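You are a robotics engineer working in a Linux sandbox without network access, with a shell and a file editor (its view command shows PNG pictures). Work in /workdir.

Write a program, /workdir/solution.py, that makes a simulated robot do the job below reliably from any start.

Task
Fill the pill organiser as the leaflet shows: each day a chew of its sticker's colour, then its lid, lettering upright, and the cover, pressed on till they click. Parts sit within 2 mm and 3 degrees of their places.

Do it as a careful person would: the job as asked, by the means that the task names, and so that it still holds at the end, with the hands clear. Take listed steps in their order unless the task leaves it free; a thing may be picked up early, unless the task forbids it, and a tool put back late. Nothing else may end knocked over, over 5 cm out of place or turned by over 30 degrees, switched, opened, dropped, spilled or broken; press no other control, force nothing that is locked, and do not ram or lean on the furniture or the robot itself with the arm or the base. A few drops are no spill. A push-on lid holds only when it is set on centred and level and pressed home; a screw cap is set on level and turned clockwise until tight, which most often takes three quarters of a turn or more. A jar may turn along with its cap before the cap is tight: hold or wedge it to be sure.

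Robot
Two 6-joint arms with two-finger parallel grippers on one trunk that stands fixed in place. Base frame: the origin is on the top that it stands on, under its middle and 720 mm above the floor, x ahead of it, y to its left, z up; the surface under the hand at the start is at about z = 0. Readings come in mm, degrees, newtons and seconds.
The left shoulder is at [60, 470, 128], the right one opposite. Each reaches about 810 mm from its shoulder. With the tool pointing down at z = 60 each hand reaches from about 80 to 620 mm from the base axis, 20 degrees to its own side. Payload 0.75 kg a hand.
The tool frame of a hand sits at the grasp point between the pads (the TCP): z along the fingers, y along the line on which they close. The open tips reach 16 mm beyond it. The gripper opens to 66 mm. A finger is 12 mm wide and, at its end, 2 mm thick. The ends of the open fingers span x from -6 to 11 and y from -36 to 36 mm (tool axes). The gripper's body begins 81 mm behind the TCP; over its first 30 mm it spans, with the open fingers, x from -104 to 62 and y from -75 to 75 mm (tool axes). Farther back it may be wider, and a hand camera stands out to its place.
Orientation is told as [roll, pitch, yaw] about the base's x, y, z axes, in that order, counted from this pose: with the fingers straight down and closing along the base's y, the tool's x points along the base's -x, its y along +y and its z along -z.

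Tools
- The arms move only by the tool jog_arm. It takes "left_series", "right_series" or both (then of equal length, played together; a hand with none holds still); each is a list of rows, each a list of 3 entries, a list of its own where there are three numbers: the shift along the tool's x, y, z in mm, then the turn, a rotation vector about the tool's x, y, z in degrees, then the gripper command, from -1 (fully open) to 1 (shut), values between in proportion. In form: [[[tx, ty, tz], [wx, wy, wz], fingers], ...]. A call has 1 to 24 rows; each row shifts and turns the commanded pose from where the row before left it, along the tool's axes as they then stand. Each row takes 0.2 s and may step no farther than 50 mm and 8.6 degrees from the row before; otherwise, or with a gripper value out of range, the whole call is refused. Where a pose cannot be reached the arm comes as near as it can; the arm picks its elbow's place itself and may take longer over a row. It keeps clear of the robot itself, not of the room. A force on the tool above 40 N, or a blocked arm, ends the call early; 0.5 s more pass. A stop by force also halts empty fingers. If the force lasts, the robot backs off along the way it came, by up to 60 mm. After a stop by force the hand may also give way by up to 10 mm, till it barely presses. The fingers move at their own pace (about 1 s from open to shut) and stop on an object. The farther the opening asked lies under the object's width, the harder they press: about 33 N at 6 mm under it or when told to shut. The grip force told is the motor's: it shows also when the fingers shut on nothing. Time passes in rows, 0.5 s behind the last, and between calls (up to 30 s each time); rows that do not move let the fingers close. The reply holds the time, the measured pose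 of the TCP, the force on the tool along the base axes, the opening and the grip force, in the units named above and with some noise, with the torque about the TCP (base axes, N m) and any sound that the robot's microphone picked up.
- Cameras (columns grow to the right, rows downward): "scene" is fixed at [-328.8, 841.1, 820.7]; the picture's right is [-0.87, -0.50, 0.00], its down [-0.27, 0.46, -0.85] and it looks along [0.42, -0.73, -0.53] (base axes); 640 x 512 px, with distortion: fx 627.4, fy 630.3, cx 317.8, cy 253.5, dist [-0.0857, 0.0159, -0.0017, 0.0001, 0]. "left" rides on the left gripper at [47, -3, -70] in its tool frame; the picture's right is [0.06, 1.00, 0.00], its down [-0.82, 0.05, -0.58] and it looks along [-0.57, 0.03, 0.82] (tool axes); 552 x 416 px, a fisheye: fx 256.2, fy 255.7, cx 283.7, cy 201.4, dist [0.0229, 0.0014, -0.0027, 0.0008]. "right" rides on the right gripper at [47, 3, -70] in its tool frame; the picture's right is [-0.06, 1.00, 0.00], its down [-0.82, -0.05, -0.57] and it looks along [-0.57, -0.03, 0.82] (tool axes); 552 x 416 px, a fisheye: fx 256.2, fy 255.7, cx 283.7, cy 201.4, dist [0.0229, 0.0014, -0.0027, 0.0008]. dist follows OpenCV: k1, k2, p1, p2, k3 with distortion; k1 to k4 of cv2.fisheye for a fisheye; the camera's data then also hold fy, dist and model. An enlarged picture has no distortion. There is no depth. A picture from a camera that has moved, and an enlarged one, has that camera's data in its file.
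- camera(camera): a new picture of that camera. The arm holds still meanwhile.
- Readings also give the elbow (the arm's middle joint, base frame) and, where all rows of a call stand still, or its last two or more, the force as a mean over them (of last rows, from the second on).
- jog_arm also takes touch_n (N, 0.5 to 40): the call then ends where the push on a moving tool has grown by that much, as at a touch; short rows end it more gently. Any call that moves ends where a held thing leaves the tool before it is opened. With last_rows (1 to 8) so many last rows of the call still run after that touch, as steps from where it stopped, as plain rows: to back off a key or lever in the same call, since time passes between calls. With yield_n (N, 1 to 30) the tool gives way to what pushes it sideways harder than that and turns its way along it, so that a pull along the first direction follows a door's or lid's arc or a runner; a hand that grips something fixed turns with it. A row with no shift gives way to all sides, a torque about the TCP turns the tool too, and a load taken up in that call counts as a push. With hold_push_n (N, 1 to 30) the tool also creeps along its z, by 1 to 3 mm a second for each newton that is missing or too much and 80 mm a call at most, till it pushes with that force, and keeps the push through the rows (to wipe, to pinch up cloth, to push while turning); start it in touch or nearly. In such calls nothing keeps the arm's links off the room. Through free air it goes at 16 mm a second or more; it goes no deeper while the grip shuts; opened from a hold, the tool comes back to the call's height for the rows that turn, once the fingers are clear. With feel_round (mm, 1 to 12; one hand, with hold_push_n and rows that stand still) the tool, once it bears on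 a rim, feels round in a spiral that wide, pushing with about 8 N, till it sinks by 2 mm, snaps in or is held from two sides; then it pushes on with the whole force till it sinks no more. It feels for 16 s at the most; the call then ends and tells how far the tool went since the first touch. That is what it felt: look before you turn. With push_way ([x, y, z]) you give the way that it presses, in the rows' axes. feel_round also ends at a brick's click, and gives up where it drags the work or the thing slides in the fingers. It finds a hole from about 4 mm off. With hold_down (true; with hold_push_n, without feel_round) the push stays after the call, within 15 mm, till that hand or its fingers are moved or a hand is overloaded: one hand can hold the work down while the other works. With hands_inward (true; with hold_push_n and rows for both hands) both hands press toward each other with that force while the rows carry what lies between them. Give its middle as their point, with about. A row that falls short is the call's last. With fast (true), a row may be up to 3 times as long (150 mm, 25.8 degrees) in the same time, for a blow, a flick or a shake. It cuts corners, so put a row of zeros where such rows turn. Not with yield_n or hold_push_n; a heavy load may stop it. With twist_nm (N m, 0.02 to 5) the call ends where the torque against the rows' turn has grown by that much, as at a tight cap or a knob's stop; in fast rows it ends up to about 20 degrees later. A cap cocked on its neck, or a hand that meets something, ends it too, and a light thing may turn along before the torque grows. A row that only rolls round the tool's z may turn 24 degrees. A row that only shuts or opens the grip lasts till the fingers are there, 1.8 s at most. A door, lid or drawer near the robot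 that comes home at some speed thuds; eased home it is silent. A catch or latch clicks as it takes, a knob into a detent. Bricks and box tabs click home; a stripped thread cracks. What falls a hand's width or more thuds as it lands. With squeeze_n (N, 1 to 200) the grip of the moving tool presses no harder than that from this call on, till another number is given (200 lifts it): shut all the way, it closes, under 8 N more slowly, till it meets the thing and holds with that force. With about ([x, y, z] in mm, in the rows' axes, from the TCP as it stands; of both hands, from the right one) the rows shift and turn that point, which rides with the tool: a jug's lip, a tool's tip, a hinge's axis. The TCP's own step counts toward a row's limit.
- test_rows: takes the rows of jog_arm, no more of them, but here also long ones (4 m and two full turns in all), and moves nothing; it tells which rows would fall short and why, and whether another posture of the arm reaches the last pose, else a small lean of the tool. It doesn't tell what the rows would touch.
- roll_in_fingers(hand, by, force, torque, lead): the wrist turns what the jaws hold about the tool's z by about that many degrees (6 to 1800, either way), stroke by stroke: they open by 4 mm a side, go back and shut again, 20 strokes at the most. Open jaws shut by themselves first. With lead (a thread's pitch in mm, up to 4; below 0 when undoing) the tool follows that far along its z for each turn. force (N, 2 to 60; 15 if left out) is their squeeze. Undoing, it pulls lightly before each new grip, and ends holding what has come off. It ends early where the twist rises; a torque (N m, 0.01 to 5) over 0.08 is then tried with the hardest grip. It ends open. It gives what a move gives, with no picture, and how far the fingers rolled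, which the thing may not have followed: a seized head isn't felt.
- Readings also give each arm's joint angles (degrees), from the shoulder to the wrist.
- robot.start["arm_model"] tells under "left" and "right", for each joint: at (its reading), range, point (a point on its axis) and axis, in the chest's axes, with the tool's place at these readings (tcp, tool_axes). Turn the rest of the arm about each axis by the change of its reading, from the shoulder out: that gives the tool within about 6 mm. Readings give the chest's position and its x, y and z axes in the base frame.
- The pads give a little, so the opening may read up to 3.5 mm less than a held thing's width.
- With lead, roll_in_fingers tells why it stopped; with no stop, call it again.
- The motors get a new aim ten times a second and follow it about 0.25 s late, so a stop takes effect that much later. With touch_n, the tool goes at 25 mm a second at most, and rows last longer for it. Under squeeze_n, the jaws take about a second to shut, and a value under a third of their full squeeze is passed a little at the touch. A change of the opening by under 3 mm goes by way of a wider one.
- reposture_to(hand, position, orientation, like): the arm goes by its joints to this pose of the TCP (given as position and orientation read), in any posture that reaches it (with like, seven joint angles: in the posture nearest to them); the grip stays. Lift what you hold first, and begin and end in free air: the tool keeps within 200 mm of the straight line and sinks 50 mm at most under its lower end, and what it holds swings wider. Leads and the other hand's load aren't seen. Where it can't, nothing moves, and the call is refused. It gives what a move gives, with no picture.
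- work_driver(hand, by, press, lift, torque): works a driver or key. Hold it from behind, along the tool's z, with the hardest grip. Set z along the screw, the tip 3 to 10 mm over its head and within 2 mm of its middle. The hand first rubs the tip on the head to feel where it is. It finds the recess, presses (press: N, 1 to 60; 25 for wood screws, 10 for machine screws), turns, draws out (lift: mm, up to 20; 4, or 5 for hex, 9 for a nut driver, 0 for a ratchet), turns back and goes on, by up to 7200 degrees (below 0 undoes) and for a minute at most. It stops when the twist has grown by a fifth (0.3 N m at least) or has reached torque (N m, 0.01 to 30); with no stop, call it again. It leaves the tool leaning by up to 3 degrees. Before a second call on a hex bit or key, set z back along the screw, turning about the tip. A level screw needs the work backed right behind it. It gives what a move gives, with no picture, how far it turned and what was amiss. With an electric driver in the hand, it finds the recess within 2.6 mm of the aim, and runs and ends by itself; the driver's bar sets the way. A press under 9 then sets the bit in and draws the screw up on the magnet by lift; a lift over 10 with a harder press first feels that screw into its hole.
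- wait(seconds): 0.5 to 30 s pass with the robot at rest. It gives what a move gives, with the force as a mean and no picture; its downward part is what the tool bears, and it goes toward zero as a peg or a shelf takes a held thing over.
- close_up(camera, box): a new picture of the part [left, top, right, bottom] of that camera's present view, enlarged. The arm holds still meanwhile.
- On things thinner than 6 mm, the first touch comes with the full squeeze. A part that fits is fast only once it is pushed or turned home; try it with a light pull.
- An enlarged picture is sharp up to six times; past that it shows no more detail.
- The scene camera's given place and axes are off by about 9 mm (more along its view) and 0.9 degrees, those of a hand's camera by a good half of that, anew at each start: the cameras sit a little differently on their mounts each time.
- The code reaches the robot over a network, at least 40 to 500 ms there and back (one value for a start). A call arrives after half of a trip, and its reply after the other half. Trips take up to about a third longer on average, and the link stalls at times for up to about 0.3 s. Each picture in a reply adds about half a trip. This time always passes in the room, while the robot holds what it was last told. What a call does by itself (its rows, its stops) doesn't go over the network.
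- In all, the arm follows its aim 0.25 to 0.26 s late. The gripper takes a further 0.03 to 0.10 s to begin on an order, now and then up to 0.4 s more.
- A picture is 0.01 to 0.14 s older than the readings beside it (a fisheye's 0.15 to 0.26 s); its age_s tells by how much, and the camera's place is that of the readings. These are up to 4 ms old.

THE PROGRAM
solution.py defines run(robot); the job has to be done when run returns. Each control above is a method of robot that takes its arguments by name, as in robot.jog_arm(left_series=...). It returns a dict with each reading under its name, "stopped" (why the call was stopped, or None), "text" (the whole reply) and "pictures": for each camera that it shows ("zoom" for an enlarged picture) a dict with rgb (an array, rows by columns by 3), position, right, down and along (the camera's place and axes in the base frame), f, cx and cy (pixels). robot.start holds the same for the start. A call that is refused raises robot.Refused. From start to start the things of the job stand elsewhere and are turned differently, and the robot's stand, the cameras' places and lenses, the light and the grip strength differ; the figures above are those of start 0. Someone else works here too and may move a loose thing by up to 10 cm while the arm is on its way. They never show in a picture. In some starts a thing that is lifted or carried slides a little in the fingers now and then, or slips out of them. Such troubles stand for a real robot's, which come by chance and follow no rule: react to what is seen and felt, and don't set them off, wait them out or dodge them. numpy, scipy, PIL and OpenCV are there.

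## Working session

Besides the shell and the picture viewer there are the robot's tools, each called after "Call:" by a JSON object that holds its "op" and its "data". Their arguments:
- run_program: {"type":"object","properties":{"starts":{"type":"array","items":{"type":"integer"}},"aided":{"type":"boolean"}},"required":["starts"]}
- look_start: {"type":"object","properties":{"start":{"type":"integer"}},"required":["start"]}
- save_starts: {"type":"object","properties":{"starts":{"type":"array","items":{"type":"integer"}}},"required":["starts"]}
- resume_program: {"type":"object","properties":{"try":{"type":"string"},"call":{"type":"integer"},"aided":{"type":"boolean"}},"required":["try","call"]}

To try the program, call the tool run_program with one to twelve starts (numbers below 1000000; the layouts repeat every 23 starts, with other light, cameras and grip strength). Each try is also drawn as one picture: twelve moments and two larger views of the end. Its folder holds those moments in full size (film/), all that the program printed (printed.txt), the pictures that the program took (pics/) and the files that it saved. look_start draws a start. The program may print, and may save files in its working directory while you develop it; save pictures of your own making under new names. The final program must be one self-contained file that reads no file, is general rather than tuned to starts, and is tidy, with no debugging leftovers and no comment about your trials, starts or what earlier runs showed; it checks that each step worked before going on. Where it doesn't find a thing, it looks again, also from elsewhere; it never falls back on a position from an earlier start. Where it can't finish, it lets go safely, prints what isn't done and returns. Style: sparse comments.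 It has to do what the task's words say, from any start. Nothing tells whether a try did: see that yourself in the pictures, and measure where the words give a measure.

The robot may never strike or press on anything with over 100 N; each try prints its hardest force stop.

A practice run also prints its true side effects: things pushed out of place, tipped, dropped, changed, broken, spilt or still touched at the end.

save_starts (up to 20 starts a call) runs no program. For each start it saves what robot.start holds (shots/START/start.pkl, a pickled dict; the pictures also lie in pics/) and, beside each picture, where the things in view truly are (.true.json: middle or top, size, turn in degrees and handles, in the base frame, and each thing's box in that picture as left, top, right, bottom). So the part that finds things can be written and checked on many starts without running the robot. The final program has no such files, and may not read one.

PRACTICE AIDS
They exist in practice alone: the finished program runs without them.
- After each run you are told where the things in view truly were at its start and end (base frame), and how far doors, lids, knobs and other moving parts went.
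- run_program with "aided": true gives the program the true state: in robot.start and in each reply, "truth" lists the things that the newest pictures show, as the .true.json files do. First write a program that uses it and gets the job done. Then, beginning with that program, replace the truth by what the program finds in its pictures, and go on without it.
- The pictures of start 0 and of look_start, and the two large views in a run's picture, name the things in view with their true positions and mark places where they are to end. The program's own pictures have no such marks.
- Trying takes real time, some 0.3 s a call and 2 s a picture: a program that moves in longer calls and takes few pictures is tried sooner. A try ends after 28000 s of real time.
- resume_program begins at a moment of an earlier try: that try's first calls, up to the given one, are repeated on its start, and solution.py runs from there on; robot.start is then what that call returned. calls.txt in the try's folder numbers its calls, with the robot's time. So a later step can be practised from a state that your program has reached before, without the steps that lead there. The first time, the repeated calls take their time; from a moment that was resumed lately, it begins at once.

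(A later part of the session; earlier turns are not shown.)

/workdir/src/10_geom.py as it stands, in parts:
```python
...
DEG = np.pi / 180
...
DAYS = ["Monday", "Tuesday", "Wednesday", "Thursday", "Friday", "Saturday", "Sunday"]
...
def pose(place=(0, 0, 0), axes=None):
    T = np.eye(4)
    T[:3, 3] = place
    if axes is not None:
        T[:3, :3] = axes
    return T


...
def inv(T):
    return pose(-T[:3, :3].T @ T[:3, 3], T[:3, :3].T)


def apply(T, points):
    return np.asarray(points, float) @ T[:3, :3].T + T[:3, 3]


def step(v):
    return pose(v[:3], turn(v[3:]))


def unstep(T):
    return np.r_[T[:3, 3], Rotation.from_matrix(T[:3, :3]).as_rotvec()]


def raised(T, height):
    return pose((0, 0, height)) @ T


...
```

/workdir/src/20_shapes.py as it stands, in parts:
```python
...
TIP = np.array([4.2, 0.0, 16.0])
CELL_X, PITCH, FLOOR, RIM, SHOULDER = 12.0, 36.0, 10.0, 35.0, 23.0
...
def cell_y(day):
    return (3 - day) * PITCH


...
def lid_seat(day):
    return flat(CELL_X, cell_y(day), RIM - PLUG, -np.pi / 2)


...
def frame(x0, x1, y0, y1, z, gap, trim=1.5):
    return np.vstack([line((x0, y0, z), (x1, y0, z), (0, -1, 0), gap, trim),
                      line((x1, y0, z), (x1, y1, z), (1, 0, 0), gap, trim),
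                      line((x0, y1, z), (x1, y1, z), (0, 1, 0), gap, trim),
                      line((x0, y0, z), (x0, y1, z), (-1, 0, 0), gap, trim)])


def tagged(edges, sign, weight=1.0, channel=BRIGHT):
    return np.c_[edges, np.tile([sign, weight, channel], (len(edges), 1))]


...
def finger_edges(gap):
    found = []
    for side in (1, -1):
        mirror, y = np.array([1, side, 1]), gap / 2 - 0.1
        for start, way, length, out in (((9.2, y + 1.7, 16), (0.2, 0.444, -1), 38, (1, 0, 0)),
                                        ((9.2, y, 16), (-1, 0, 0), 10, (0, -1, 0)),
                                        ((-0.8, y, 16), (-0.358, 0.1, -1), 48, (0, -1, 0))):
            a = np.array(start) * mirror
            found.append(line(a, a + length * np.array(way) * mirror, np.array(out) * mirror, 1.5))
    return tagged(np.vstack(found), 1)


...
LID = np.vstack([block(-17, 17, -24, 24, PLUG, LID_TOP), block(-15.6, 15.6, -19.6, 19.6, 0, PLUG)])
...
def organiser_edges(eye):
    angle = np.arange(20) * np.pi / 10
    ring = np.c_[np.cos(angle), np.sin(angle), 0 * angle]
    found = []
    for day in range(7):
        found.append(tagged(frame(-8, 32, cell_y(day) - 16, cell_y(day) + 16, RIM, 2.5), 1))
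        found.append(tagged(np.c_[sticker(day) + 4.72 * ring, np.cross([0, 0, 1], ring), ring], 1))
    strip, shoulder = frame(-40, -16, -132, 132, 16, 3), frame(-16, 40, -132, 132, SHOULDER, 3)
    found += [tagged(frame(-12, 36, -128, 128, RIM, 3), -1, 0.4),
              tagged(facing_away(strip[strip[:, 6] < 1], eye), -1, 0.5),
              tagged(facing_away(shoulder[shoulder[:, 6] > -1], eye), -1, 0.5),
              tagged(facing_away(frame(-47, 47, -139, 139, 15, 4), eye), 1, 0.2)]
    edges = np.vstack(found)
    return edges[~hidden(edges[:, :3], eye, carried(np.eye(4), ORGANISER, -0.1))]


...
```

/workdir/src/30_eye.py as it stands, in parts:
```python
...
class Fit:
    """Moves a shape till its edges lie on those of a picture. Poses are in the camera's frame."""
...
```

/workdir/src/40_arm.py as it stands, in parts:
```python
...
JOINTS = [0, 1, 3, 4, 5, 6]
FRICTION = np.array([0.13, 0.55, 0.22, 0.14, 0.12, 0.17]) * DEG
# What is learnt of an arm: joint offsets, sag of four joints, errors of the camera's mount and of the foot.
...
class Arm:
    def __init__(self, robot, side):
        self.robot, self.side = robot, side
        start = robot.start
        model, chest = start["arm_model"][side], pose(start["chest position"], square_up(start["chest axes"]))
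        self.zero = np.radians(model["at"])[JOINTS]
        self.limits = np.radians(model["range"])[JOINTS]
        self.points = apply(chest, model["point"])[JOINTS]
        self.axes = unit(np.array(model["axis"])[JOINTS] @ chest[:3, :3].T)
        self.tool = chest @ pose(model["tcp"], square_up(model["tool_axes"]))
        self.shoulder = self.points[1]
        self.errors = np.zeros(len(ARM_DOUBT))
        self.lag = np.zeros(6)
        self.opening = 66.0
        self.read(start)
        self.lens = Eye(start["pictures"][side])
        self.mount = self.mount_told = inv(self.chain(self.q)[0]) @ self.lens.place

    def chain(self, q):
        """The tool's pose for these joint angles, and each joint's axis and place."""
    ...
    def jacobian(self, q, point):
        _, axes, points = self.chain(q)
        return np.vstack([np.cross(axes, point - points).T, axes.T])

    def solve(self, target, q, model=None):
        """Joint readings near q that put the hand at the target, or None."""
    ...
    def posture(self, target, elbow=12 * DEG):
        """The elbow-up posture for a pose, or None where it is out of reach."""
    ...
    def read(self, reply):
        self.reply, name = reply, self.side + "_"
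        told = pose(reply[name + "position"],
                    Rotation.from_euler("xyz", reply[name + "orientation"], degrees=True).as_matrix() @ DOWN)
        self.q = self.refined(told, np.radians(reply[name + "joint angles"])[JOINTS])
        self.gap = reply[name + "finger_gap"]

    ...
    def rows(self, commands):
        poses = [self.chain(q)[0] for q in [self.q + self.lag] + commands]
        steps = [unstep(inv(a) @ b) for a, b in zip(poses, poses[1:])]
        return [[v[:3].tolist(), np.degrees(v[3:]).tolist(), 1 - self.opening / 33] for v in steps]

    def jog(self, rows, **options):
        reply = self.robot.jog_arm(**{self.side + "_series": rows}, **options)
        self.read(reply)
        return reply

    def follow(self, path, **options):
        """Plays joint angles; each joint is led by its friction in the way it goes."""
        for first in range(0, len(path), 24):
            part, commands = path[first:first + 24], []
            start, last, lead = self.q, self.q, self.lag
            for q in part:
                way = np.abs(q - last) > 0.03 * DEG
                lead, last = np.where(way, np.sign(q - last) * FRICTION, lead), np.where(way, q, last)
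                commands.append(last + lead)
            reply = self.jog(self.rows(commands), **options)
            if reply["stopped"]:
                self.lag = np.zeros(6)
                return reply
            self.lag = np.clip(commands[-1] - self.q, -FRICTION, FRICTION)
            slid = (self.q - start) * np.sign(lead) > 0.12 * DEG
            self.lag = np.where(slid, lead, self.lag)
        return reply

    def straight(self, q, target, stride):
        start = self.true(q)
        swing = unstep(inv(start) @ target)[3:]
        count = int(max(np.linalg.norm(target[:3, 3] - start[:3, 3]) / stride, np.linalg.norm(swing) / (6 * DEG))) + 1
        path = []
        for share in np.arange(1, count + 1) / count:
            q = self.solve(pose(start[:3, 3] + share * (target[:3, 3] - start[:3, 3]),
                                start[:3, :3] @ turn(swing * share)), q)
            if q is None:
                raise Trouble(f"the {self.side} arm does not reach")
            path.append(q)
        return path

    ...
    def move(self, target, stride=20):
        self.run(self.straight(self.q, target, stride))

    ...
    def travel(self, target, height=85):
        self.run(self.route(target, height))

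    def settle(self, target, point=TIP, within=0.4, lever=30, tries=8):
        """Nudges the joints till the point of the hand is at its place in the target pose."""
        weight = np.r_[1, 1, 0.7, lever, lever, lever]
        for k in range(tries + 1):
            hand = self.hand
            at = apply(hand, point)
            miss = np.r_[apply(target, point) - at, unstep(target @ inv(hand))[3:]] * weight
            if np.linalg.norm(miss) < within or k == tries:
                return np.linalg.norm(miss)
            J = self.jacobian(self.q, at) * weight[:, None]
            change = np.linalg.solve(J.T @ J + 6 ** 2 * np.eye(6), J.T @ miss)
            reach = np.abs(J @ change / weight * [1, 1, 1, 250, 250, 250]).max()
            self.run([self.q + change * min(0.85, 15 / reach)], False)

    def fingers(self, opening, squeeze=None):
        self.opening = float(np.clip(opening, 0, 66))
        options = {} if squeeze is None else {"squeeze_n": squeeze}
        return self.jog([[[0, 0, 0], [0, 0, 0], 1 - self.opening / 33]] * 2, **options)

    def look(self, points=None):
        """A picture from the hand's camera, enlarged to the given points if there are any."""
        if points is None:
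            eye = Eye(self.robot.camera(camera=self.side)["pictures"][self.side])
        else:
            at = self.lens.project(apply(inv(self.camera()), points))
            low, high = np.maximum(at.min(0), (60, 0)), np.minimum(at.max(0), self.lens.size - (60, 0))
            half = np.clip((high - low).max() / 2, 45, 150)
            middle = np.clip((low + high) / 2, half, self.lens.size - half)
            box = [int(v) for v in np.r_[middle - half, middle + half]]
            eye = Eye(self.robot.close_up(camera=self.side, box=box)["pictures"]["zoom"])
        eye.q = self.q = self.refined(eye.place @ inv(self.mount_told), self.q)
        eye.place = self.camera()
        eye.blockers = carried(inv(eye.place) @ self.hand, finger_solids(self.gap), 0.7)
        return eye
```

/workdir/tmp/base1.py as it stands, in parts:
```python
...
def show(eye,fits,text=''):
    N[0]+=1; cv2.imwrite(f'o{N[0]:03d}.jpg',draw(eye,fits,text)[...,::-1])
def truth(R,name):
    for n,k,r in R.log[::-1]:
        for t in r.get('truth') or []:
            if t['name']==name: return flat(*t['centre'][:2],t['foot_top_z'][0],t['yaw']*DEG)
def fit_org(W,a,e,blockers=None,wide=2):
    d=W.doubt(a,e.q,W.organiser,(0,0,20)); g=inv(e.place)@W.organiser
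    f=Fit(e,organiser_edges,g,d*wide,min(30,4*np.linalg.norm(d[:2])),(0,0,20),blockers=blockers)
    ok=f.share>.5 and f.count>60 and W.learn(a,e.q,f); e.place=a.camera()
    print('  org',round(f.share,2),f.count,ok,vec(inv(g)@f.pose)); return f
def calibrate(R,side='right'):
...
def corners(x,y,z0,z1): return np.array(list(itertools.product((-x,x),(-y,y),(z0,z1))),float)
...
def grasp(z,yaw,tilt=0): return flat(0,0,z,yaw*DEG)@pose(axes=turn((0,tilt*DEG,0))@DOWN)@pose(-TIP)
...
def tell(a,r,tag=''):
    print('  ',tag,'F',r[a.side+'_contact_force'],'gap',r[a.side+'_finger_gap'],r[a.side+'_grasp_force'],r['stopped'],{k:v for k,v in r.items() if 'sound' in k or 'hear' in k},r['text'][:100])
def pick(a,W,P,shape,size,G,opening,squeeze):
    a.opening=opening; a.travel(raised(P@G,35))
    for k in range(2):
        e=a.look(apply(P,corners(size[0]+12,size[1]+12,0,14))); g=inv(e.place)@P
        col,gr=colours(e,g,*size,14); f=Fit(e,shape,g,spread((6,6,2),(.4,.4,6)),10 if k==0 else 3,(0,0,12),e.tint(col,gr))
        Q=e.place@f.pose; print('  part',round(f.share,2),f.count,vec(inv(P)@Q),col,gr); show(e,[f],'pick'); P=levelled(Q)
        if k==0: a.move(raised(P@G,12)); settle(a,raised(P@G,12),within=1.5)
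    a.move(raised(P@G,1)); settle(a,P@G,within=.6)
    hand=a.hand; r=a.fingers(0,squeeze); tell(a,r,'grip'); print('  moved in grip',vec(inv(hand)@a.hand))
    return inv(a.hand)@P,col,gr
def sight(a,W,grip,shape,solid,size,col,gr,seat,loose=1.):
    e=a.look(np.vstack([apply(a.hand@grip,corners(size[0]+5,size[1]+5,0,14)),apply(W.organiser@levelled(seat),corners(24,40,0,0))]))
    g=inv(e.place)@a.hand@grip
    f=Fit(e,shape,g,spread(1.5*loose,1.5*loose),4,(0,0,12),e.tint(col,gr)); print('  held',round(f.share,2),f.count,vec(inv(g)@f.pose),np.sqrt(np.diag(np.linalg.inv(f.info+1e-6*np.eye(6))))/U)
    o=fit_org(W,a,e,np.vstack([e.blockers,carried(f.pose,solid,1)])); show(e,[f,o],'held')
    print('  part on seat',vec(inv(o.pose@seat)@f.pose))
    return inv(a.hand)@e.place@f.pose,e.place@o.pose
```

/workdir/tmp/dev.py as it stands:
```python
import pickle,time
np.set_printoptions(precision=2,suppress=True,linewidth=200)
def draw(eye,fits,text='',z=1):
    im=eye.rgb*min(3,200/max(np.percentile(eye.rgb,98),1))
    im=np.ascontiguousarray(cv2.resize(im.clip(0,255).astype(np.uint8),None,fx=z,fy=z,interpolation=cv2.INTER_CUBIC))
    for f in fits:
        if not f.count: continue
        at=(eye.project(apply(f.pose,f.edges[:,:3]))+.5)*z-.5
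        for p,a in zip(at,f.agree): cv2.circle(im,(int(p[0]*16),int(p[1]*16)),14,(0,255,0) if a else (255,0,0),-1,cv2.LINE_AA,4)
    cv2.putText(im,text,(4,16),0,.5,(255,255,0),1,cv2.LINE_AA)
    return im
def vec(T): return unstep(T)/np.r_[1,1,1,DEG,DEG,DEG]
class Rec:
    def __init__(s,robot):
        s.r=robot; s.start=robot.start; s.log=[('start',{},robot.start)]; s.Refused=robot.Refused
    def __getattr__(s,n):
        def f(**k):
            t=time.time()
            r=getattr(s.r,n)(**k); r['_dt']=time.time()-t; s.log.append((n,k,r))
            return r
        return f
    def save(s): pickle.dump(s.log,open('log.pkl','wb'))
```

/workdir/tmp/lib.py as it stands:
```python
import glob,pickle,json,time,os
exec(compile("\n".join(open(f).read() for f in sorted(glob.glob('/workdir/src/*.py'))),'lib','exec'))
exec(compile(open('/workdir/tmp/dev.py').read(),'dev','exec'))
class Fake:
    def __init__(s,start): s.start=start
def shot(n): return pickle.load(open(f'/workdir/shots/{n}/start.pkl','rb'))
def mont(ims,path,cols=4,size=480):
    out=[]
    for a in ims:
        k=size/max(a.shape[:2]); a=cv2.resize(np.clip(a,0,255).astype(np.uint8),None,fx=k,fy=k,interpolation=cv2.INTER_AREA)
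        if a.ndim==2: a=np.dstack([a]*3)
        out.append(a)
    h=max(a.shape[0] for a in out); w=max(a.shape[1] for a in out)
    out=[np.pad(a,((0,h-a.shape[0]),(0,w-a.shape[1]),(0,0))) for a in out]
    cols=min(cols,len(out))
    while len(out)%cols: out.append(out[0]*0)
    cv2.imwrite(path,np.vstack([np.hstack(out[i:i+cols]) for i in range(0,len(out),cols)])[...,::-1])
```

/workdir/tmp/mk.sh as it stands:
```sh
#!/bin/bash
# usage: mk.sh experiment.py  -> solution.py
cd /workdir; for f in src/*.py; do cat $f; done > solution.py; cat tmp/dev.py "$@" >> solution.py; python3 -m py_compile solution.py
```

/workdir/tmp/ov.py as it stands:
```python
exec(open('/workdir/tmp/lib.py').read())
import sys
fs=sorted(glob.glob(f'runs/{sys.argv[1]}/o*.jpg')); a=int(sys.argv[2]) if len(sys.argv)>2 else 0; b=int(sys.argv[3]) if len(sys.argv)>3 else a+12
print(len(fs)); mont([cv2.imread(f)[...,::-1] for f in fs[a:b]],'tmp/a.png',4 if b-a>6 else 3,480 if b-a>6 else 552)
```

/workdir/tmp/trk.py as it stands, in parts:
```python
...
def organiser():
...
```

View /workdir/tmp/a.png

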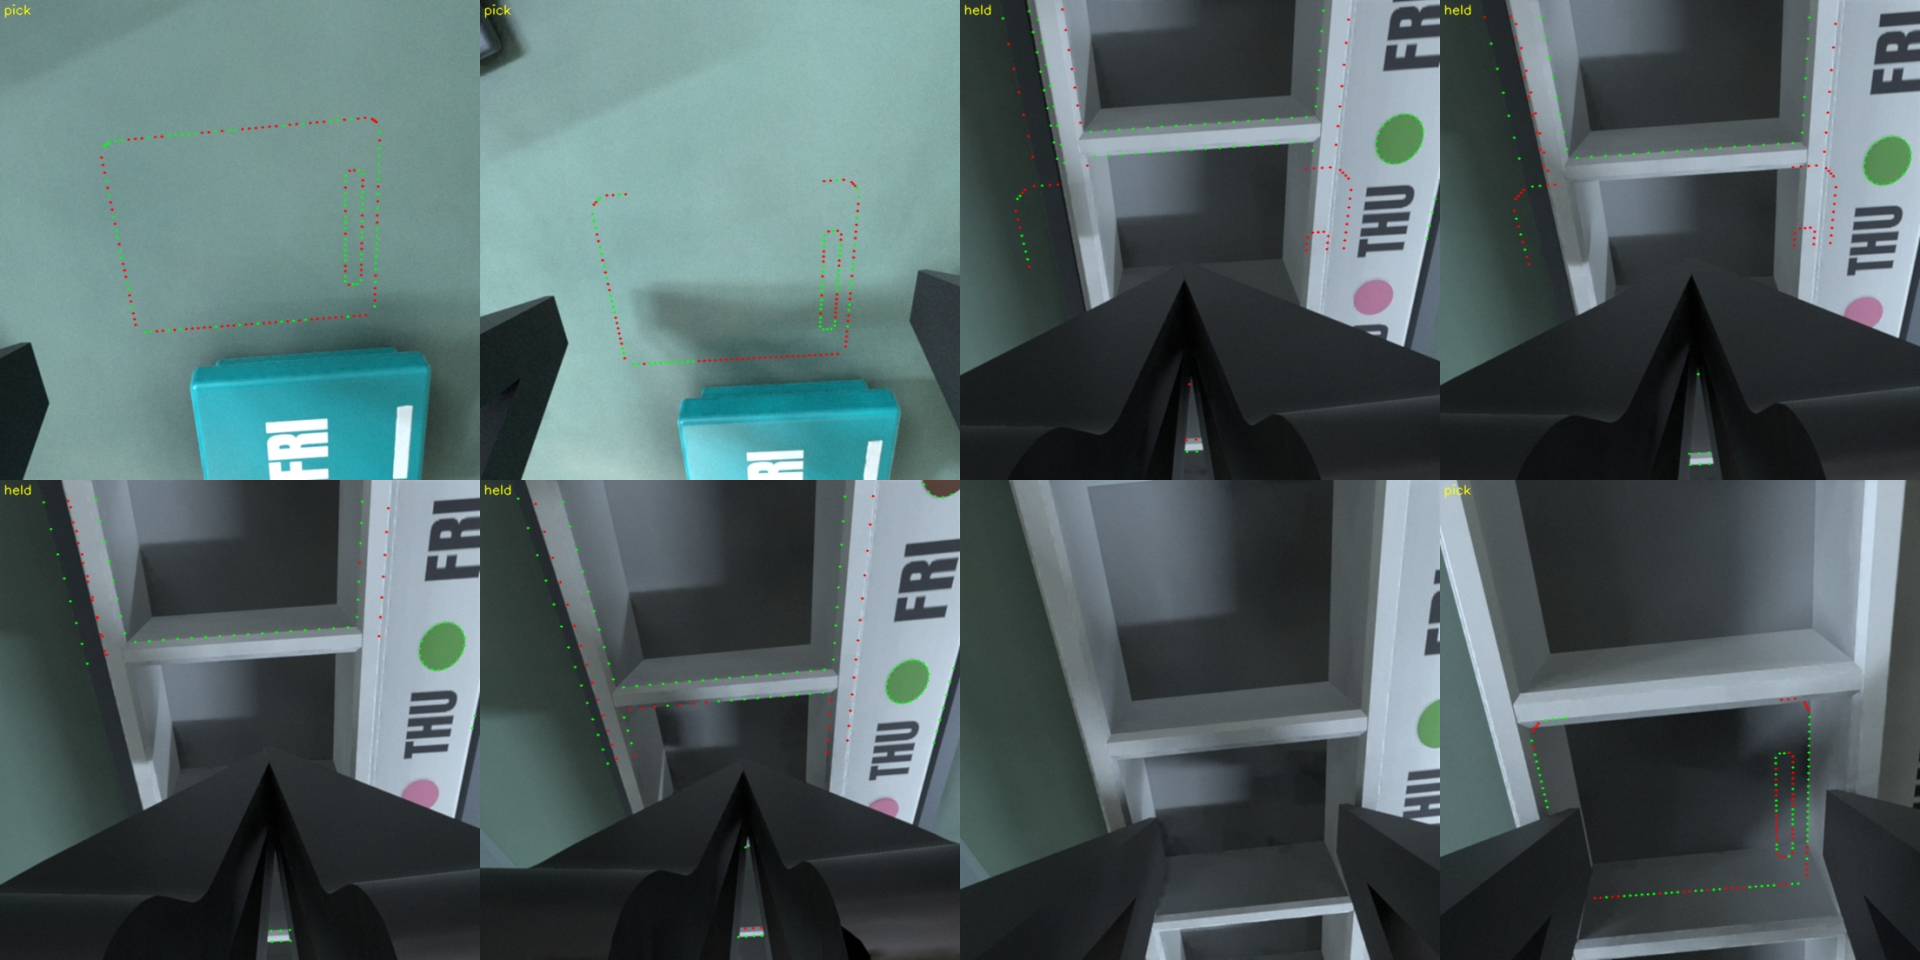

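```bash
cd /workdir && cat > tmp/t5.py <<'E'
exec(open('/workdir/tmp/lib.py').read())
import sys
run,side=sys.argv[1],sys.argv[2]
log=pickle.load(open(f'runs/{run}/log.pkl','rb')); a=Arm(Fake(log[0][2]),side); C=a.chain(a.q)[0]
D=[]
for i,(n,k,r) in enumerate(log):
    if n=='jog_arm' and side+'_series' in k:
        for row in k[side+'_series']: C=C@step(np.r_[row[0],np.radians(row[1])])
        a.read(r); D.append((i,len(k[side+'_series']),a.solve(C,a.q,lambda q:a.chain(q)[0])/DEG,a.q/DEG,np.array(r[side+'_joint angles'])[JOINTS]))
lo,hi=int(sys.argv[3]),int(sys.argv[4])
sel=[d for d in D if lo<=d[0]<=hi]; c0=sel[0][2]; q0=sel[0][3]
for d in sel: print(d[0],d[1],'cmd',d[2]-c0,'q',d[3]-q0,'lag',d[2]-d[3])
print(log[lo][2].get('right_joint angles'))
E
python3 tmp/t5.py 010_start0 right 19 66; grep -i -m3 'sound\|hear' runs/010_start0/printed.txt; cat runs/010_start0/calls.txt | sed -n 15,30p | cut -c1-150
```

```text
19 2 cmd [0. 0. 0. 0. 0. 0.] q [0. 0. 0. 0. 0. 0.] lag [-0.12 -0.6   0.08  0.67  0.   -0.59]
20 24 cmd [  17.13    9.64  -32.72    0.49   23.97 -122.8 ] q [  17.05    8.7   -31.72    0.38   23.69 -122.6 ] lag [-0.04  0.35 -0.92  0.78  0.28 -0.79]
21 13 cmd [  24.34   18.33  -39.25    0.59   21.5  -172.27] q [  24.12   17.72  -39.32    0.47   21.6  -172.12] lag [ 0.1   0.01  0.14  0.79 -0.1  -0.75]
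23 1 cmd [  24.46   18.42  -38.24    0.75   20.61 -172.33] q [  24.22   17.81  -38.29    0.71   20.66 -172.48] lag [ 0.13  0.01  0.14  0.71 -0.04 -0.44]
24 1 cmd [  24.55   18.42  -38.02    0.39   20.4  -171.72] q [  24.23   17.9   -38.25    0.65   20.61 -172.45] lag [ 0.21 -0.08  0.32  0.41 -0.21  0.14]
25 1 cmd [  24.62   17.32  -37.83    0.35   20.22 -171.47] q [  24.37   17.91  -38.06    0.23   20.61 -171.76] lag [ 0.14 -1.19  0.32  0.79 -0.38 -0.3 ]
26 1 cmd [  24.62   17.21  -37.78    0.9    20.04 -172.09] q [  24.51   17.89  -37.98    0.38   20.53 -171.87] lag [-0.   -1.27  0.28  1.2  -0.49 -0.81]
27 1 cmd [  24.21   17.13  -37.78    1.06   19.9  -172.3 ] q [  24.3    17.87  -37.91    0.83   19.92 -172.24] lag [-0.2  -1.34  0.21  0.9  -0.02 -0.65]
28 1 cmd [  24.21   17.03  -38.15    0.59   20.48 -171.88] q [  24.29   17.92  -37.93    0.76   20.61 -172.32] lag [-0.19 -1.49 -0.14  0.49 -0.13 -0.16]
29 1 cmd [  24.49   16.92  -38.22    0.44   20.05 -171.73] q [  24.29   17.81  -37.84    0.53   19.95 -172.24] lag [ 0.08 -1.49 -0.29  0.59  0.1  -0.09]
30 1 cmd [  24.49   16.87  -38.31    0.77   20.61 -171.66] q [  24.28   17.72  -37.86    0.68   20.55 -171.9 ] lag [ 0.09 -1.45 -0.37  0.77  0.06 -0.35]
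32 1 cmd [  24.56   17.97  -37.67    1.18   20.   -171.49] q [  24.25   17.67  -37.87    1.09   20.27 -171.97] lag [ 0.2  -0.3   0.28  0.76 -0.27 -0.12]
33 1 cmd [  24.67   18.04  -37.44    1.21   19.83 -171.29] q [  24.37   17.65  -37.3     1.07   19.59 -171.84] lag [ 0.19 -0.2  -0.05  0.81  0.24 -0.03]
34 1 cmd [  24.67   18.1   -38.07    1.24   20.4  -171.17] q [  24.39   17.7   -37.47    1.16   20.26 -171.56] lag [ 0.17 -0.2  -0.52  0.76  0.14 -0.21]
35 1 cmd [  24.67   18.14  -38.16    0.97   19.97 -171.63] q [  24.42   17.68  -37.56    1.13   20.23 -171.62] lag [ 0.14 -0.14 -0.52  0.5  -0.26 -0.6 ]
36 1 cmd [  24.67   18.2   -38.16    0.97   19.81 -171.69] q [  24.39   17.71  -37.65    1.09   20.02 -171.83] lag [ 0.16 -0.11 -0.42  0.55 -0.21 -0.45]
37 1 cmd [  24.67   18.2   -37.75    0.97   19.81 -171.25] q [  24.48   17.68  -37.61    0.7    19.86 -171.41] lag [ 0.08 -0.08 -0.05  0.94 -0.04 -0.43]
38 1 cmd [  24.46   18.25  -37.69    1.52   20.19 -171.82] q [  24.56   17.89  -37.64    1.01   20.27 -171.43] lag [-0.22 -0.24  0.03  1.19 -0.08 -0.98]
39 1 cmd [  24.29   17.03  -37.64    1.6    19.76 -172.04] q [  24.39   17.98  -37.78    1.5    20.18 -172.37] lag [-0.21 -1.55  0.23  0.78 -0.41 -0.26]
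41 1 cmd [  24.19   16.81  -37.39    2.03   19.52 -170.92] q [  24.31   17.89  -37.67    1.87   19.9  -171.48] lag [-0.23 -1.68  0.36  0.83 -0.38 -0.03]
42 1 cmd [  24.19   16.6   -37.12    2.03   19.41 -170.8 ] q [  24.24   17.72  -37.43    1.86   19.69 -171.35] lag [-0.17 -1.72  0.4   0.85 -0.27 -0.05]
43 1 cmd [  24.45   16.51  -37.02    2.02   19.7  -170.8 ] q [  24.24   17.5   -37.05    1.92   19.46 -171.08] lag [ 0.1  -1.59  0.11  0.77  0.24 -0.31]
44 1 cmd [  24.53   17.69  -37.65    1.75   19.89 -171.34] q [  24.3    17.41  -37.42    1.7    20.01 -171.64] lag [ 0.11 -0.33 -0.14  0.72 -0.12 -0.29]
45 1 cmd [  24.53   17.87  -37.13    2.18   19.43 -170.75] q [  24.42   17.45  -37.36    1.8    19.47 -171.05] lag [-0.   -0.18  0.31  1.06 -0.04 -0.29]
46 1 cmd [  24.19   18.    -37.07    2.22   19.87 -171.32] q [  24.39   17.47  -37.22    1.99   19.58 -171.25] lag [-0.32 -0.06  0.24  0.91  0.29 -0.66]
47 1 cmd [  24.12   18.12  -37.56    1.84   19.97 -171.39] q [  24.25   17.67  -37.34    1.77   20.08 -171.3 ] lag [-0.25 -0.15 -0.14  0.74 -0.11 -0.68]
48 1 cmd [  24.42   16.98  -37.55    2.2    19.45 -171.39] q [  24.23   17.69  -37.32    2.02   19.74 -171.31] lag [ 0.07 -1.3  -0.14  0.85 -0.28 -0.67]
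49 1 cmd [  24.41   17.12  -37.37    2.2    19.14 -171.4 ] q [  24.23   17.61  -37.28    2.13   19.47 -171.46] lag [ 0.07 -1.09 -0.01  0.74 -0.33 -0.53]
50 1 cmd [  24.41   17.26  -37.2     2.21   18.82 -171.41] q [  24.26   17.65  -37.36    2.09   19.23 -171.52] lag [ 0.03 -1.    0.24  0.79 -0.4  -0.48]
51 1 cmd [  24.41   17.39  -37.02    2.21   18.51 -171.42] q [  24.23   17.6   -37.28    2.12   18.85 -171.56] lag [ 0.06 -0.8   0.35  0.77 -0.34 -0.45]
52 1 cmd [  24.41   17.53  -36.83    2.21   18.19 -171.43] q [  24.25   17.63  -37.15    2.1    18.55 -171.54] lag [ 0.04 -0.7   0.4   0.78 -0.36 -0.48]
53 1 cmd [  24.41   17.67  -36.66    2.21   17.87 -171.43] q [  24.28   17.61  -37.15    2.06   18.28 -171.5 ] lag [ 0.02 -0.54  0.57  0.82 -0.4  -0.52]
54 1 cmd [  24.41   17.81  -36.48    2.22   17.55 -171.45] q [  24.25   17.57  -36.69    2.12   17.78 -171.66] lag [ 0.04 -0.36  0.29  0.76 -0.23 -0.38]
55 1 cmd [  24.41   17.95  -36.3     2.22   17.24 -171.46] q [  24.22   17.6   -36.38    2.13   17.45 -171.69] lag [ 0.07 -0.25  0.16  0.77 -0.21 -0.36]
56 1 cmd [  24.4    18.09  -36.13    2.22   16.92 -171.47] q [  24.27   17.62  -36.4     2.02   17.24 -171.61] lag [ 0.02 -0.13  0.35  0.87 -0.32 -0.45]
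57 1 cmd [  24.4    18.23  -35.96    2.23   16.61 -171.47] q [  24.25   17.61  -36.19    2.09   16.97 -171.64] lag [ 0.03  0.03  0.31  0.81 -0.36 -0.42]
58 1 cmd [  24.4    18.37  -35.79    2.23   16.29 -171.48] q [  24.26   17.69  -35.95    2.09   16.65 -171.64] lag [ 0.03  0.09  0.25  0.81 -0.35 -0.43]
59 1 cmd [  24.4    18.52  -35.62    2.23   15.98 -171.49] q [  24.26   17.92  -35.89    2.09   16.36 -171.64] lag [ 0.02 -0.    0.36  0.81 -0.38 -0.44]
60 1 cmd [  24.4    18.67  -35.45    2.24   15.67 -171.51] q [  24.31   18.03  -35.75    2.01   16.04 -171.57] lag [-0.02  0.04  0.38  0.9  -0.37 -0.53]
61 1 cmd [  24.4    18.82  -35.29    2.24   15.35 -171.51] q [  24.25   18.12  -35.38    2.09   15.65 -171.66] lag [ 0.03  0.1   0.18  0.82 -0.29 -0.44]
62 1 cmd [  24.4    18.97  -35.13    2.24   15.04 -171.52] q [  24.25   18.34  -35.35    2.1    15.4  -171.67] lag [ 0.03  0.03  0.31  0.82 -0.36 -0.44]
63 1 cmd [  24.4    19.12  -34.97    2.25   14.73 -171.54] q [  24.29   18.45  -35.18    2.01   15.06 -171.6 ] lag [-0.01  0.08  0.29  0.91 -0.32 -0.53]
64 1 cmd [  24.39   19.27  -34.81    2.25   14.42 -171.54] q [  24.25   18.49  -34.89    2.08   14.64 -171.66] lag [ 0.03  0.18  0.15  0.84 -0.22 -0.47]
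66 1 cmd [  24.41   17.55  -36.87    2.21   18.2  -171.43] q [  24.27   18.62  -36.31    2.06   18.07 -171.71] lag [ 0.02 -1.67 -0.47  0.82  0.13 -0.31]
[30.2, 10.0, 0.0, 121.2, -1.4, 50.1, 133.9]
15 31.0 s jog_arm
16 31.1 s close_up
17 32.6 s jog_arm
18 33.5 s jog_arm
19 37.7 s jog_arm
20 43.1 s jog_arm
21 46.3 s jog_arm
22 46.4 s close_up
23 47.3 s jog_arm
24 48.1 s jog_arm
25 48.9 s jog_arm
26 49.7 s jog_arm
27 50.5 s jog_arm
28 51.3 s jog_arm
29 52.1 s jog_arm
30 52.9 s jog_arm
```

```bash
cd /workdir && python3 - <<'E'
p='src/40_arm.py'; s=open(p).read()
s=s.replace("FRICTION = np.array([0.13, 0.55, 0.22, 0.14, 0.12, 0.17]) * DEG","FRICTION = np.array([0.15, 0.65, 0.3, 0.17, 0.18, 0.22]) * DEG\nJUDDER = np.array([0.04, 0.1, 0.12, 0.08, 0.1, 0.12]) * DEG")
s=s.replace("        self.lag = np.zeros(6)\n        self.opening","        self.lag, self.friction = np.zeros(6), FRICTION\n        self.opening")
a=s.index("    def follow("); b=s.index("    def straight(")
s=s[:a]+'''    def follow(self, path, **options):
        """Plays joint angles; each joint is led by its friction in the way it goes."""
        for first in range(0, len(path), 24):
            start, last, lead, commands = self.q, self.q, self.lag, []
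            for q in path[first:first + 24]:
                going = np.abs(q - last) > 0.015 * DEG
                lead, last = np.where(going, np.sign(q - last) * self.friction, lead), np.where(going, q, last)
                commands.append(last + lead)
            flipped = (lead * self.lag < -0.8 * self.friction ** 2) & (np.abs(last - start) < 2 * DEG)
            reply = self.jog(self.rows(commands), **options)
            if reply["stopped"]:
                self.lag = np.zeros(6)
                return reply
            short = np.clip((last - self.q) * np.sign(lead), -0.3 * DEG, 0.3 * DEG)
            slid = (self.q - start) * np.sign(lead) > 0.1 * DEG
            lag = commands[-1] - self.q
            if len(path) == 1:
                self.friction = np.clip(self.friction + 0.15 * short * flipped, 0.4 * FRICTION, 1.6 * FRICTION)
            self.lag = np.where(slid, np.sign(lead) * self.friction, np.clip(lag, -self.friction, self.friction))
        return reply

'''+s[b:]
a=s.index("    def settle("); b=s.index("    def fingers(")
s=s[:a]+'''    def settle(self, target, point=TIP, within=0.5, slack=(0.5, 22, 35), tries=8):
        """Nudges the fewest joints that bring the point of the hand to its place in the target pose.

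        slack weighs an error in height, a radian of tilt and a radian of yaw against a mm sideways.
        """
        weight = np.r_[1, 1, slack[0], slack[1], slack[1], slack[2]]
        for k in range(tries + 1):
            hand = self.hand
            at = apply(hand, point)
            miss = np.r_[apply(target, point) - at, unstep(target @ inv(hand))[3:]] * weight
            if np.linalg.norm(miss) < within or k == tries:
                return np.linalg.norm(miss)
            J, choices = self.jacobian(self.q, at) * weight[:, None], []
            for used in list(itertools.product((0, 1), repeat=6))[1:]:
                part = J * used
                change = np.linalg.solve(part.T @ part + 3 ** 2 * np.eye(6), part.T @ miss)
                judder = JUDDER * np.where(change * self.lag > 0, 0.7, 1.2) * np.linalg.norm(part, axis=0)
                choices.append((np.sum((miss - J @ change) ** 2) + np.sum(judder ** 2), change))
            change = min(choices, key=lambda choice: choice[0])[1]
            reach = np.abs(J @ change / weight * [1, 1, 1, 250, 250, 250]).max()
            self.run([self.q + change * min(0.9, 15 / reach)], False)

'''+s[b:]
open(p,'w').write(s)
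p='src/20_shapes.py'; s=open(p).read()
s=s.replace("""    found = []
    for day in range(7):
        found.append(tagged(frame(-8, 32, cell_y(day) - 16, cell_y(day) + 16, RIM, 2.5), 1))""","""    found, gap = [], np.clip(eye[2] / 110, 1.2, 2.5)
    for day in range(7):
        found.append(tagged(frame(-8, 32, cell_y(day) - 16, cell_y(day) + 16, RIM, gap), 1))""")
s=s.replace("frame(-12, 36, -128, 128, RIM, 3)","frame(-12, 36, -128, 128, RIM, gap)")
open(p,'w').write(s)
p='tmp/base1.py'; s=open(p).read()
s=s.replace("""    ok=f.share>.5""","""    if d[1]>8:
        fs=[Fit(e,organiser_edges,f.pose@pose((0,y,0)),d*wide,10,(0,0,20)) for y in(-36,0,36)]; print([round(x.share,2) for x in fs]); f=max(fs,key=lambda f:f.share)
    ok=f.share>.5""")
s=s.replace("r['text'][:100])","[l for l in r['text'].split('\\n') if not l.startswith(('left','right','chest','clock','truth'))])")
s=s.replace("    return inv(a.hand)@P,col,gr","    assert abs(a.gap-2*size[1])<5\n    return inv(a.hand)@P,col,gr")
open(p,'w').write(s)
E
cat > tmp/e2.py <<'E'
def tr(R,name): print('  truth',[(t['centre'],t['yaw'],t['tilt']) for t in R.log[-1][2]['truth'] if name in t['name'] or 'pill' in t['name']])
def run(robot):
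    R=Rec(robot)
    try:
        arms,W,shift=calibrate(R); a=arms['right']
        for day,off in ((4,(0,0)),(5,(1.2,1.2)),(6,(-1,-2))):
            P=shift@truth(R,DAYS[day].lower()+' lid'); print(DAYS[day],vec(P))
            seat=lid_seat(day)
            for yaw in (180,0):
                G=grasp(8,yaw)
                if a.posture(P@G) is not None and a.posture(W.organiser@seat@G) is not None: break
            grip,col,gr=pick(a,W,P,lid_edges,(17,24),G,66,15)
            a.travel(raised(W.organiser@seat,14)@inv(grip))
            point=apply(grip,(0,0,0)); off=pose((*off,0))
            grip,O=sight(a,W,grip,lid_edges,LID,(17,24),col,gr,seat)
            a.move(raised(O@off@seat,8)@inv(grip)); settle(a,raised(O@off@seat,7.5)@inv(grip),point,.45)
            grip,O=sight(a,W,grip,lid_edges,LID,(17,24),col,gr,seat)
            settle(a,raised(O@off@seat,7.5)@inv(grip),point,.45); print(a.friction/DEG)
            for k in range(5):
                r=a.follow(a.straight(a.q,pose((0,0,-1.5))@a.hand,5))
                tell(a,r,f'push {k} {vec(inv(O@seat)@a.hand@grip)}')
                if r['stopped'] or 'click' in r['text']: break
            sight(a,W,grip,lid_edges,LID,(17,24),col,gr,seat); tr(R,DAYS[day].lower())
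            r=a.jog([[[0,0,0],[0,0,0],1]]*3,hold_push_n=15,feel_round=3); tell(a,r,f'feel {vec(inv(O@seat)@a.hand@grip)} {r["clock"]}')
            a.lag=np.zeros(6); sight(a,W,grip,lid_edges,LID,(17,24),col,gr,seat); tr(R,DAYS[day].lower())
            tell(a,a.fingers(58),'open'); a.move(raised(a.hand,30)); e=a.look(apply(O@seat,corners(40,40,0,14))); show(e,[]); tr(R,DAYS[day].lower())
    finally: R.save()
E
tmp/mk.sh tmp/base1.py tmp/e2.py
```

```text
(no output)
```

Call:
{"op": "run_program", "data": {"starts": [0], "aided": true}}

```text
start 0: the program crashed; ended at 42 s after 24 calls; force stops 0; side effects: none; picture: runs/011_start0/film.png
truly, at the start (base frame, mm): calcium chew middle [345.0, 181.0, 7.0], turned -69.0 degrees; iron chew middle [140.0, 135.0, 7.0], turned -126.0 degrees; calcium chew middle [183.0, -38.0, 7.0], turned -140.0 degrees; zinc chew middle [352.0, 103.0, 7.0], turned -167.0 degrees; iron chew middle [348.0, 287.0, 7.0], turned -123.0 degrees; calcium chew middle [226.0, 66.0, 7.0], turned 55.0 degrees; zinc chew middle [80.0, -60.0, 7.0], turned -177.0 degrees; monday lid middle [256.0, -294.0, 8.0], turned 91.0 degrees; tuesday lid middle [434.0, -341.0, 8.0], turned -75.0 degrees; wednesday lid middle [562.0, -345.0, 8.0], turned 71.0 degrees; thursday lid middle [157.0, -145.0, 8.0], turned 151.0 degrees; friday lid middle [350.0, -343.0, 8.0], turned 74.0 degrees; saturday lid middle [256.0, -513.0, 8.0], turned 51.0 degrees; sunday lid middle [232.0, -186.0, 8.0], turned -5.0 degrees; organiser cover middle [452.0, -57.0, 13.0], turned -78.0 degrees; pill organiser middle [318.0, -90.0, 20.0], turned -90.0 degrees
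truly, at the end (base frame, mm): calcium chew middle [345.0, 181.0, 7.0], turned -69.0 degrees; iron chew middle [140.0, 135.0, 7.0], turned -126.0 degrees; calcium chew middle [183.0, -38.0, 7.0], turned -140.0 degrees; zinc chew middle [352.0, 103.0, 7.0], turned -167.0 degrees; iron chew middle [348.0, 287.0, 7.0], turned -123.0 degrees; calcium chew middle [226.0, 66.0, 7.0], turned 55.0 degrees; zinc chew middle [80.0, -60.0, 7.0], turned -177.0 degrees; monday lid middle [256.0, -294.0, 8.0], turned 91.0 degrees; tuesday lid middle [434.0, -341.0, 8.0], turned -75.0 degrees; wednesday lid middle [562.0, -345.0, 8.0], turned 71.0 degrees; thursday lid middle [157.0, -145.0, 8.0], turned 151.0 degrees; friday lid middle [280.0, -351.0, 8.0], turned 75.0 degrees; saturday lid middle [256.0, -513.0, 8.0], turned 51.0 degrees; sunday lid middle [232.0, -186.0, 8.0], turned -5.0 degrees; organiser cover middle [452.0, -57.0, 13.0], turned -78.0 degrees; price ticket middle [230.0, 392.0, 29.0], turned -90.0 degrees
fing 0.8764044943820225 [-0.09  0.01  0.11 -0.08  0.04 -0.06]
[np.float64(0.96), np.float64(0.83), np.float64(0.7)]
  org 0.96 964 True [  2.24 -10.16  -2.68  -1.72  -0.     2.08]
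  org 0.86 859 True [ 1.46 -0.55 -0.57 -0.74 -1.05  0.05]
  org 0.92 776 True [-2.63 -0.35  0.83  0.15  0.23  0.11]
  org 0.9 586 True [-0.58  0.24 -0.61 -0.02  0.74 -0.18]
right [-0.09 -0.12  0.13 -0.06 -0.12  0.04]
right [ 0.23 -0.01  0.01 -0.14 -0.57 -0.02]
right [-0.04  0.09  0.01 -0.01 -0.15  0.07]
right [-0.06  0.07 -0.25 -0.04  0.65 -0.15]
[320.45 -86.97   0.     0.     0.     0.47] [318. -90.]
Friday [ 354.51 -339.7     0.      0.      0.     74.47]
  part 0.52 77 [-2.18  2.27  1.71  0.04 -0.   -0.02] [55.4  70.35 68.91] [53.51 69.36 66.93]
  settle [-0.69 -0.21  0.    0.03 -0.04 -0.6 ] -> [-0.69 -0.21  0.    0.03 -0.04 -0.6 ] 0.81 calls 0
  part 0.49 76 [-1.14 -0.77 -0.78  0.01  0.04  0.21] [62.51 79.06 77.55] [59.7  75.99 73.46]
  settle [ 0.25  1.08 -1.46 -0.37 -0.15  0.14] -> [-0.18 -0.09  0.35  0.62  0.6   0.16] 0.44 calls 6
   grip F [0.4, 0.2, 2.4] gap 0.0 1.1 None {} []
  moved in grip [-0.64 -1.16  1.87  0.4  -0.31  0.21]
Traceback (most recent call last):
  File "solution.py", line 742, in run
    grip,col,gr=pick(a,W,P,lid_edges,(17,24),G,66,15)
                ~~~~^^^^^^^^^^^^^^^^^^^^^^^^^^^^^^^^^
  File "solution.py", line 722, in pick
    assert abs(a.gap-2*size[1])<5
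           ^^^^^^^^^^^^^^^^^^^^^^
AssertionError
```

```bash
cd /workdir; r=$(ls runs | tail -1); cut -c1-330 runs/$r/printed.txt | head -90; python3 tmp/ov.py $r 0 16
```

```text
fing 0.8764044943820225 [-0.09  0.01  0.11 -0.08  0.04 -0.06]
[np.float64(0.96), np.float64(0.83), np.float64(0.7)]
  org 0.96 964 True [  2.24 -10.16  -2.68  -1.72  -0.     2.08]
  org 0.86 859 True [ 1.46 -0.55 -0.57 -0.74 -1.05  0.05]
  org 0.92 776 True [-2.63 -0.35  0.83  0.15  0.23  0.11]
  org 0.9 586 True [-0.58  0.24 -0.61 -0.02  0.74 -0.18]
right [-0.09 -0.12  0.13 -0.06 -0.12  0.04]
right [ 0.23 -0.01  0.01 -0.14 -0.57 -0.02]
right [-0.04  0.09  0.01 -0.01 -0.15  0.07]
right [-0.06  0.07 -0.25 -0.04  0.65 -0.15]
[320.45 -86.97   0.     0.     0.     0.47] [318. -90.]
Friday [ 354.51 -339.7     0.      0.      0.     74.47]
  part 0.52 77 [-2.18  2.27  1.71  0.04 -0.   -0.02] [55.4  70.35 68.91] [53.51 69.36 66.93]
  settle [-0.69 -0.21  0.    0.03 -0.04 -0.6 ] -> [-0.69 -0.21  0.    0.03 -0.04 -0.6 ] 0.81 calls 0
  part 0.49 76 [-1.14 -0.77 -0.78  0.01  0.04  0.21] [62.51 79.06 77.55] [59.7  75.99 73.46]
  settle [ 0.25  1.08 -1.46 -0.37 -0.15  0.14] -> [-0.18 -0.09  0.35  0.62  0.6   0.16] 0.44 calls 6
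   grip F [0.4, 0.2, 2.4] gap 0.0 1.1 None {} []
  moved in grip [-0.64 -1.16  1.87  0.4  -0.31  0.21]
Traceback (most recent call last):
  File "solution.py", line 742, in run
    grip,col,gr=pick(a,W,P,lid_edges,(17,24),G,66,15)
                ~~~~^^^^^^^^^^^^^^^^^^^^^^^^^^^^^^^^^
  File "solution.py", line 722, in pick
    assert abs(a.gap-2*size[1])<5
           ^^^^^^^^^^^^^^^^^^^^^^
AssertionError
2
```

```bash
cd /workdir && python3 - <<'E'
p='src/40_arm.py'; s=open(p).read()
a=s.index("    def fingers("); b=s.index("    def look(")
s=s[:a]+'''    def fingers(self, opening, squeeze=None):
        """Works the fingers, with each joint's aim set where friction holds it best."""
        rows = self.rows([self.q])
        self.opening, self.lag = float(np.clip(opening, 0, 66)), np.zeros(6)
        options = {} if squeeze is None else {"squeeze_n": squeeze}
        return self.jog(rows + self.rows([self.q, self.q]), **options)

'''+s[b:]
open(p,'w').write(s)
p='tmp/base1.py'; s=open(p).read()
s=s.replace("""def pick(a,W,P,shape,size,G,opening,squeeze):
    a.opening=opening; a.travel(raised(P@G,35))
""","""def pick(a,W,where,shape,size,G,opening,squeeze):
    a.opening=opening
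    for k in range(3):
        P=where(); a.travel(raised(P@G,35)); a.look()
        if np.abs(where()-P).max()<2: break
""")
open(p,'w').write(s)
p='tmp/e2.py'; s=open(p).read()
s=s.replace("P=shift@truth(R,DAYS[day].lower()+' lid');","where=lambda:shift@truth(R,DAYS[day].lower()+' lid'); P=where();").replace("pick(a,W,P,","pick(a,W,where,")
open(p,'w').write(s)
E
tmp/mk.sh tmp/base1.py tmp/e2.py
```

```text
(no output)
```

Call:
{"op": "run_program", "data": {"starts": [0], "aided": true}}

```text
start 0: the program ran to its end; ended at 150 s after 120 calls; force stops 0; side effects: none; picture: runs/012_start0/film.png
truly, at the start (base frame, mm): calcium chew middle [345.0, 181.0, 7.0], turned -69.0 degrees; iron chew middle [140.0, 135.0, 7.0], turned -126.0 degrees; calcium chew middle [183.0, -38.0, 7.0], turned -140.0 degrees; zinc chew middle [352.0, 103.0, 7.0], turned -167.0 degrees; iron chew middle [348.0, 287.0, 7.0], turned -123.0 degrees; calcium chew middle [226.0, 66.0, 7.0], turned 55.0 degrees; zinc chew middle [80.0, -60.0, 7.0], turned -177.0 degrees; monday lid middle [256.0, -294.0, 8.0], turned 91.0 degrees; tuesday lid middle [434.0, -341.0, 8.0], turned -75.0 degrees; wednesday lid middle [562.0, -345.0, 8.0], turned 71.0 degrees; thursday lid middle [157.0, -145.0, 8.0], turned 151.0 degrees; friday lid middle [350.0, -343.0, 8.0], turned 74.0 degrees; saturday lid middle [256.0, -513.0, 8.0], turned 51.0 degrees; sunday lid middle [232.0, -186.0, 8.0], turned -5.0 degrees; organiser cover middle [452.0, -57.0, 13.0], turned -78.0 degrees; pill organiser middle [318.0, -90.0, 20.0], turned -90.0 degrees
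truly, at the end (base frame, mm): calcium chew middle [345.0, 181.0, 7.0], turned -69.0 degrees; iron chew middle [140.0, 135.0, 7.0], turned -126.0 degrees; calcium chew middle [183.0, -38.0, 7.0], turned -140.0 degrees; zinc chew middle [352.0, 103.0, 7.0], turned -167.0 degrees; iron chew middle [348.0, 287.0, 7.0], turned -123.0 degrees; calcium chew middle [226.0, 66.0, 7.0], turned 55.0 degrees; zinc chew middle [80.0, -60.0, 7.0], turned -177.0 degrees; monday lid middle [256.0, -294.0, 8.0], turned 91.0 degrees; tuesday lid middle [434.0, -341.0, 8.0], turned -75.0 degrees; wednesday lid middle [562.0, -345.0, 8.0], turned 71.0 degrees; thursday lid middle [157.0, -145.0, 8.0], turned 151.0 degrees; friday lid middle [330.0, -127.0, 37.0], turned -91.0 degrees; saturday lid middle [330.0, -163.0, 37.0], turned -90.0 degrees; sunday lid middle [329.0, -199.0, 37.0], turned -91.0 degrees; organiser cover middle [452.0, -57.0, 13.0], turned -78.0 degrees; pill organiser middle [318.0, -91.0, 20.0], turned -90.0 degrees

  part 0.73 99 [ 0.7  -0.69  1.49  0.1  -0.19 -0.2 ] [ 69.62  47.37 107.48] [64.8  79.54 79.9 ]
  settle [ 0.55 -0.07 -0.98  0.06 -0.09  0.27] -> [-0.41  0.2  -0.13  0.04 -0.57 -0.04] 0.51 calls 3
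   grip F [-2.1, -2.5, 0.6] gap 47.3 12.7 None {} []
  moved in grip [ 0.1  -0.01 -0.31 -0.    0.    0.  ]
  held 0.62 80 [ 0.69 -0.18 -0.99 -0.23 -0.67 -0.  ] [0.09 0.05 0.11 0.54 0.54 0.2 ]
  org 0.33 80 False [ 0.06 -0.07 -0.47 -0.33  0.62 -0.32]
  part on seat [-0.07 -0.26 12.36  0.29 -0.72  0.36]
  settle [-1.38  0.48 -1.38  0.18 -0.26 -0.47] -> [ 0.34 -0.09 -0.08 -0.21 -0.35  0.24] 0.42 calls 1
  held 0.74 90 [-0.36  0.1  -0.15  0.93  0.53  0.24] [0.1  0.05 0.11 0.44 0.54 0.21]
  org 0.32 72 False [ 0.27 -0.53 -0.44 -0.48  0.51 -0.33]
  part on seat [ 1.65 -1.23  6.67  0.66  1.03  0.02]
  settle [-0.38  0.17  0.83  0.66 -1.03 -0.04] -> [-0.13  0.01  0.11  0.69 -1.13 -0.03] 0.53 calls 8
[0.15 0.68 0.3  0.2  0.13 0.26]
   push 0 [ 1.73 -1.15  6.59  0.69  1.33 -0.19] F [1.9, 1.0, 3.7] gap 47.3 12.3 None {} []
   push 1 [ 1.67 -0.25  5.59  0.88  1.44 -0.4 ] F [1.5, 0.8, 5.0] gap 47.3 12.9 None {} []
   push 2 [ 0.96 -0.12  4.9   0.98  1.44 -0.4 ] F [-0.2, 0.5, 6.2] gap 47.3 12.8 None {} []
   push 3 [ 0.49  0.05  2.16  0.88  1.34 -0.4 ] F [1.2, 1.5, 4.0] gap 47.3 12.6 None {} []
   push 4 [ 0.44  0.11  1.66  0.98  1.44 -0.41] F [2.4, 2.1, 7.0] gap 47.3 13.1 None {} []
  held 0.72 84 [-1.93 -0.17  0.24 -0.72  0.72  0.27] [0.16 0.05 0.13 0.38 0.65 0.2 ]
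  org 0.28 69 False [ 0.27 -1.11  0.12 -0.38  0.21 -0.29]
  part on seat [-2.09 -0.39  1.64 -0.01  2.05 -0.11]
  truth [([329.0, -199.0, 38.0], -91.0, 1), ([318.0, -91.0, 20.0], -90.0, 0)]
   feel [-0.06  0.11  0.57  1.17  1.64 -0.41] 146.4 F [0.0, 1.4, 2.6] gap 47.3 13.0 stopped in row 3 (right hand): it sank and bears again, or is held from two sides; the commanded pose is now the measured one {'heard': 'snap'} ['the right tool went since the first touch: [0.1, 0.4, -1.2]', 'heard: snap', 'stopped in row 3 (right hand): it sank and bears again, or is held from two sides; the commanded pose is now the measured one']
  held 0.76 92 [-2.25 -0.1   0.19 -1.36  1.01  0.71] [0.16 0.05 0.13 0.39 0.7  0.22]
  org 0.27 79 False [ 0.43 -0.57  0.06 -0.26  0.26 -0.3 ]
  part on seat [-2.9  -0.17  0.5  -0.41  2.43  0.32]
  truth [([329.0, -199.0, 37.0], -91.0, 0), ([318.0, -91.0, 20.0], -90.0, 0)]
   open F [0.5, -1.1, 0.0] gap 58.3 0.1 None {} []
  truth [([329.0, -199.0, 37.0], -91.0, 0), ([318.0, -91.0, 20.0], -90.0, 0)]
```

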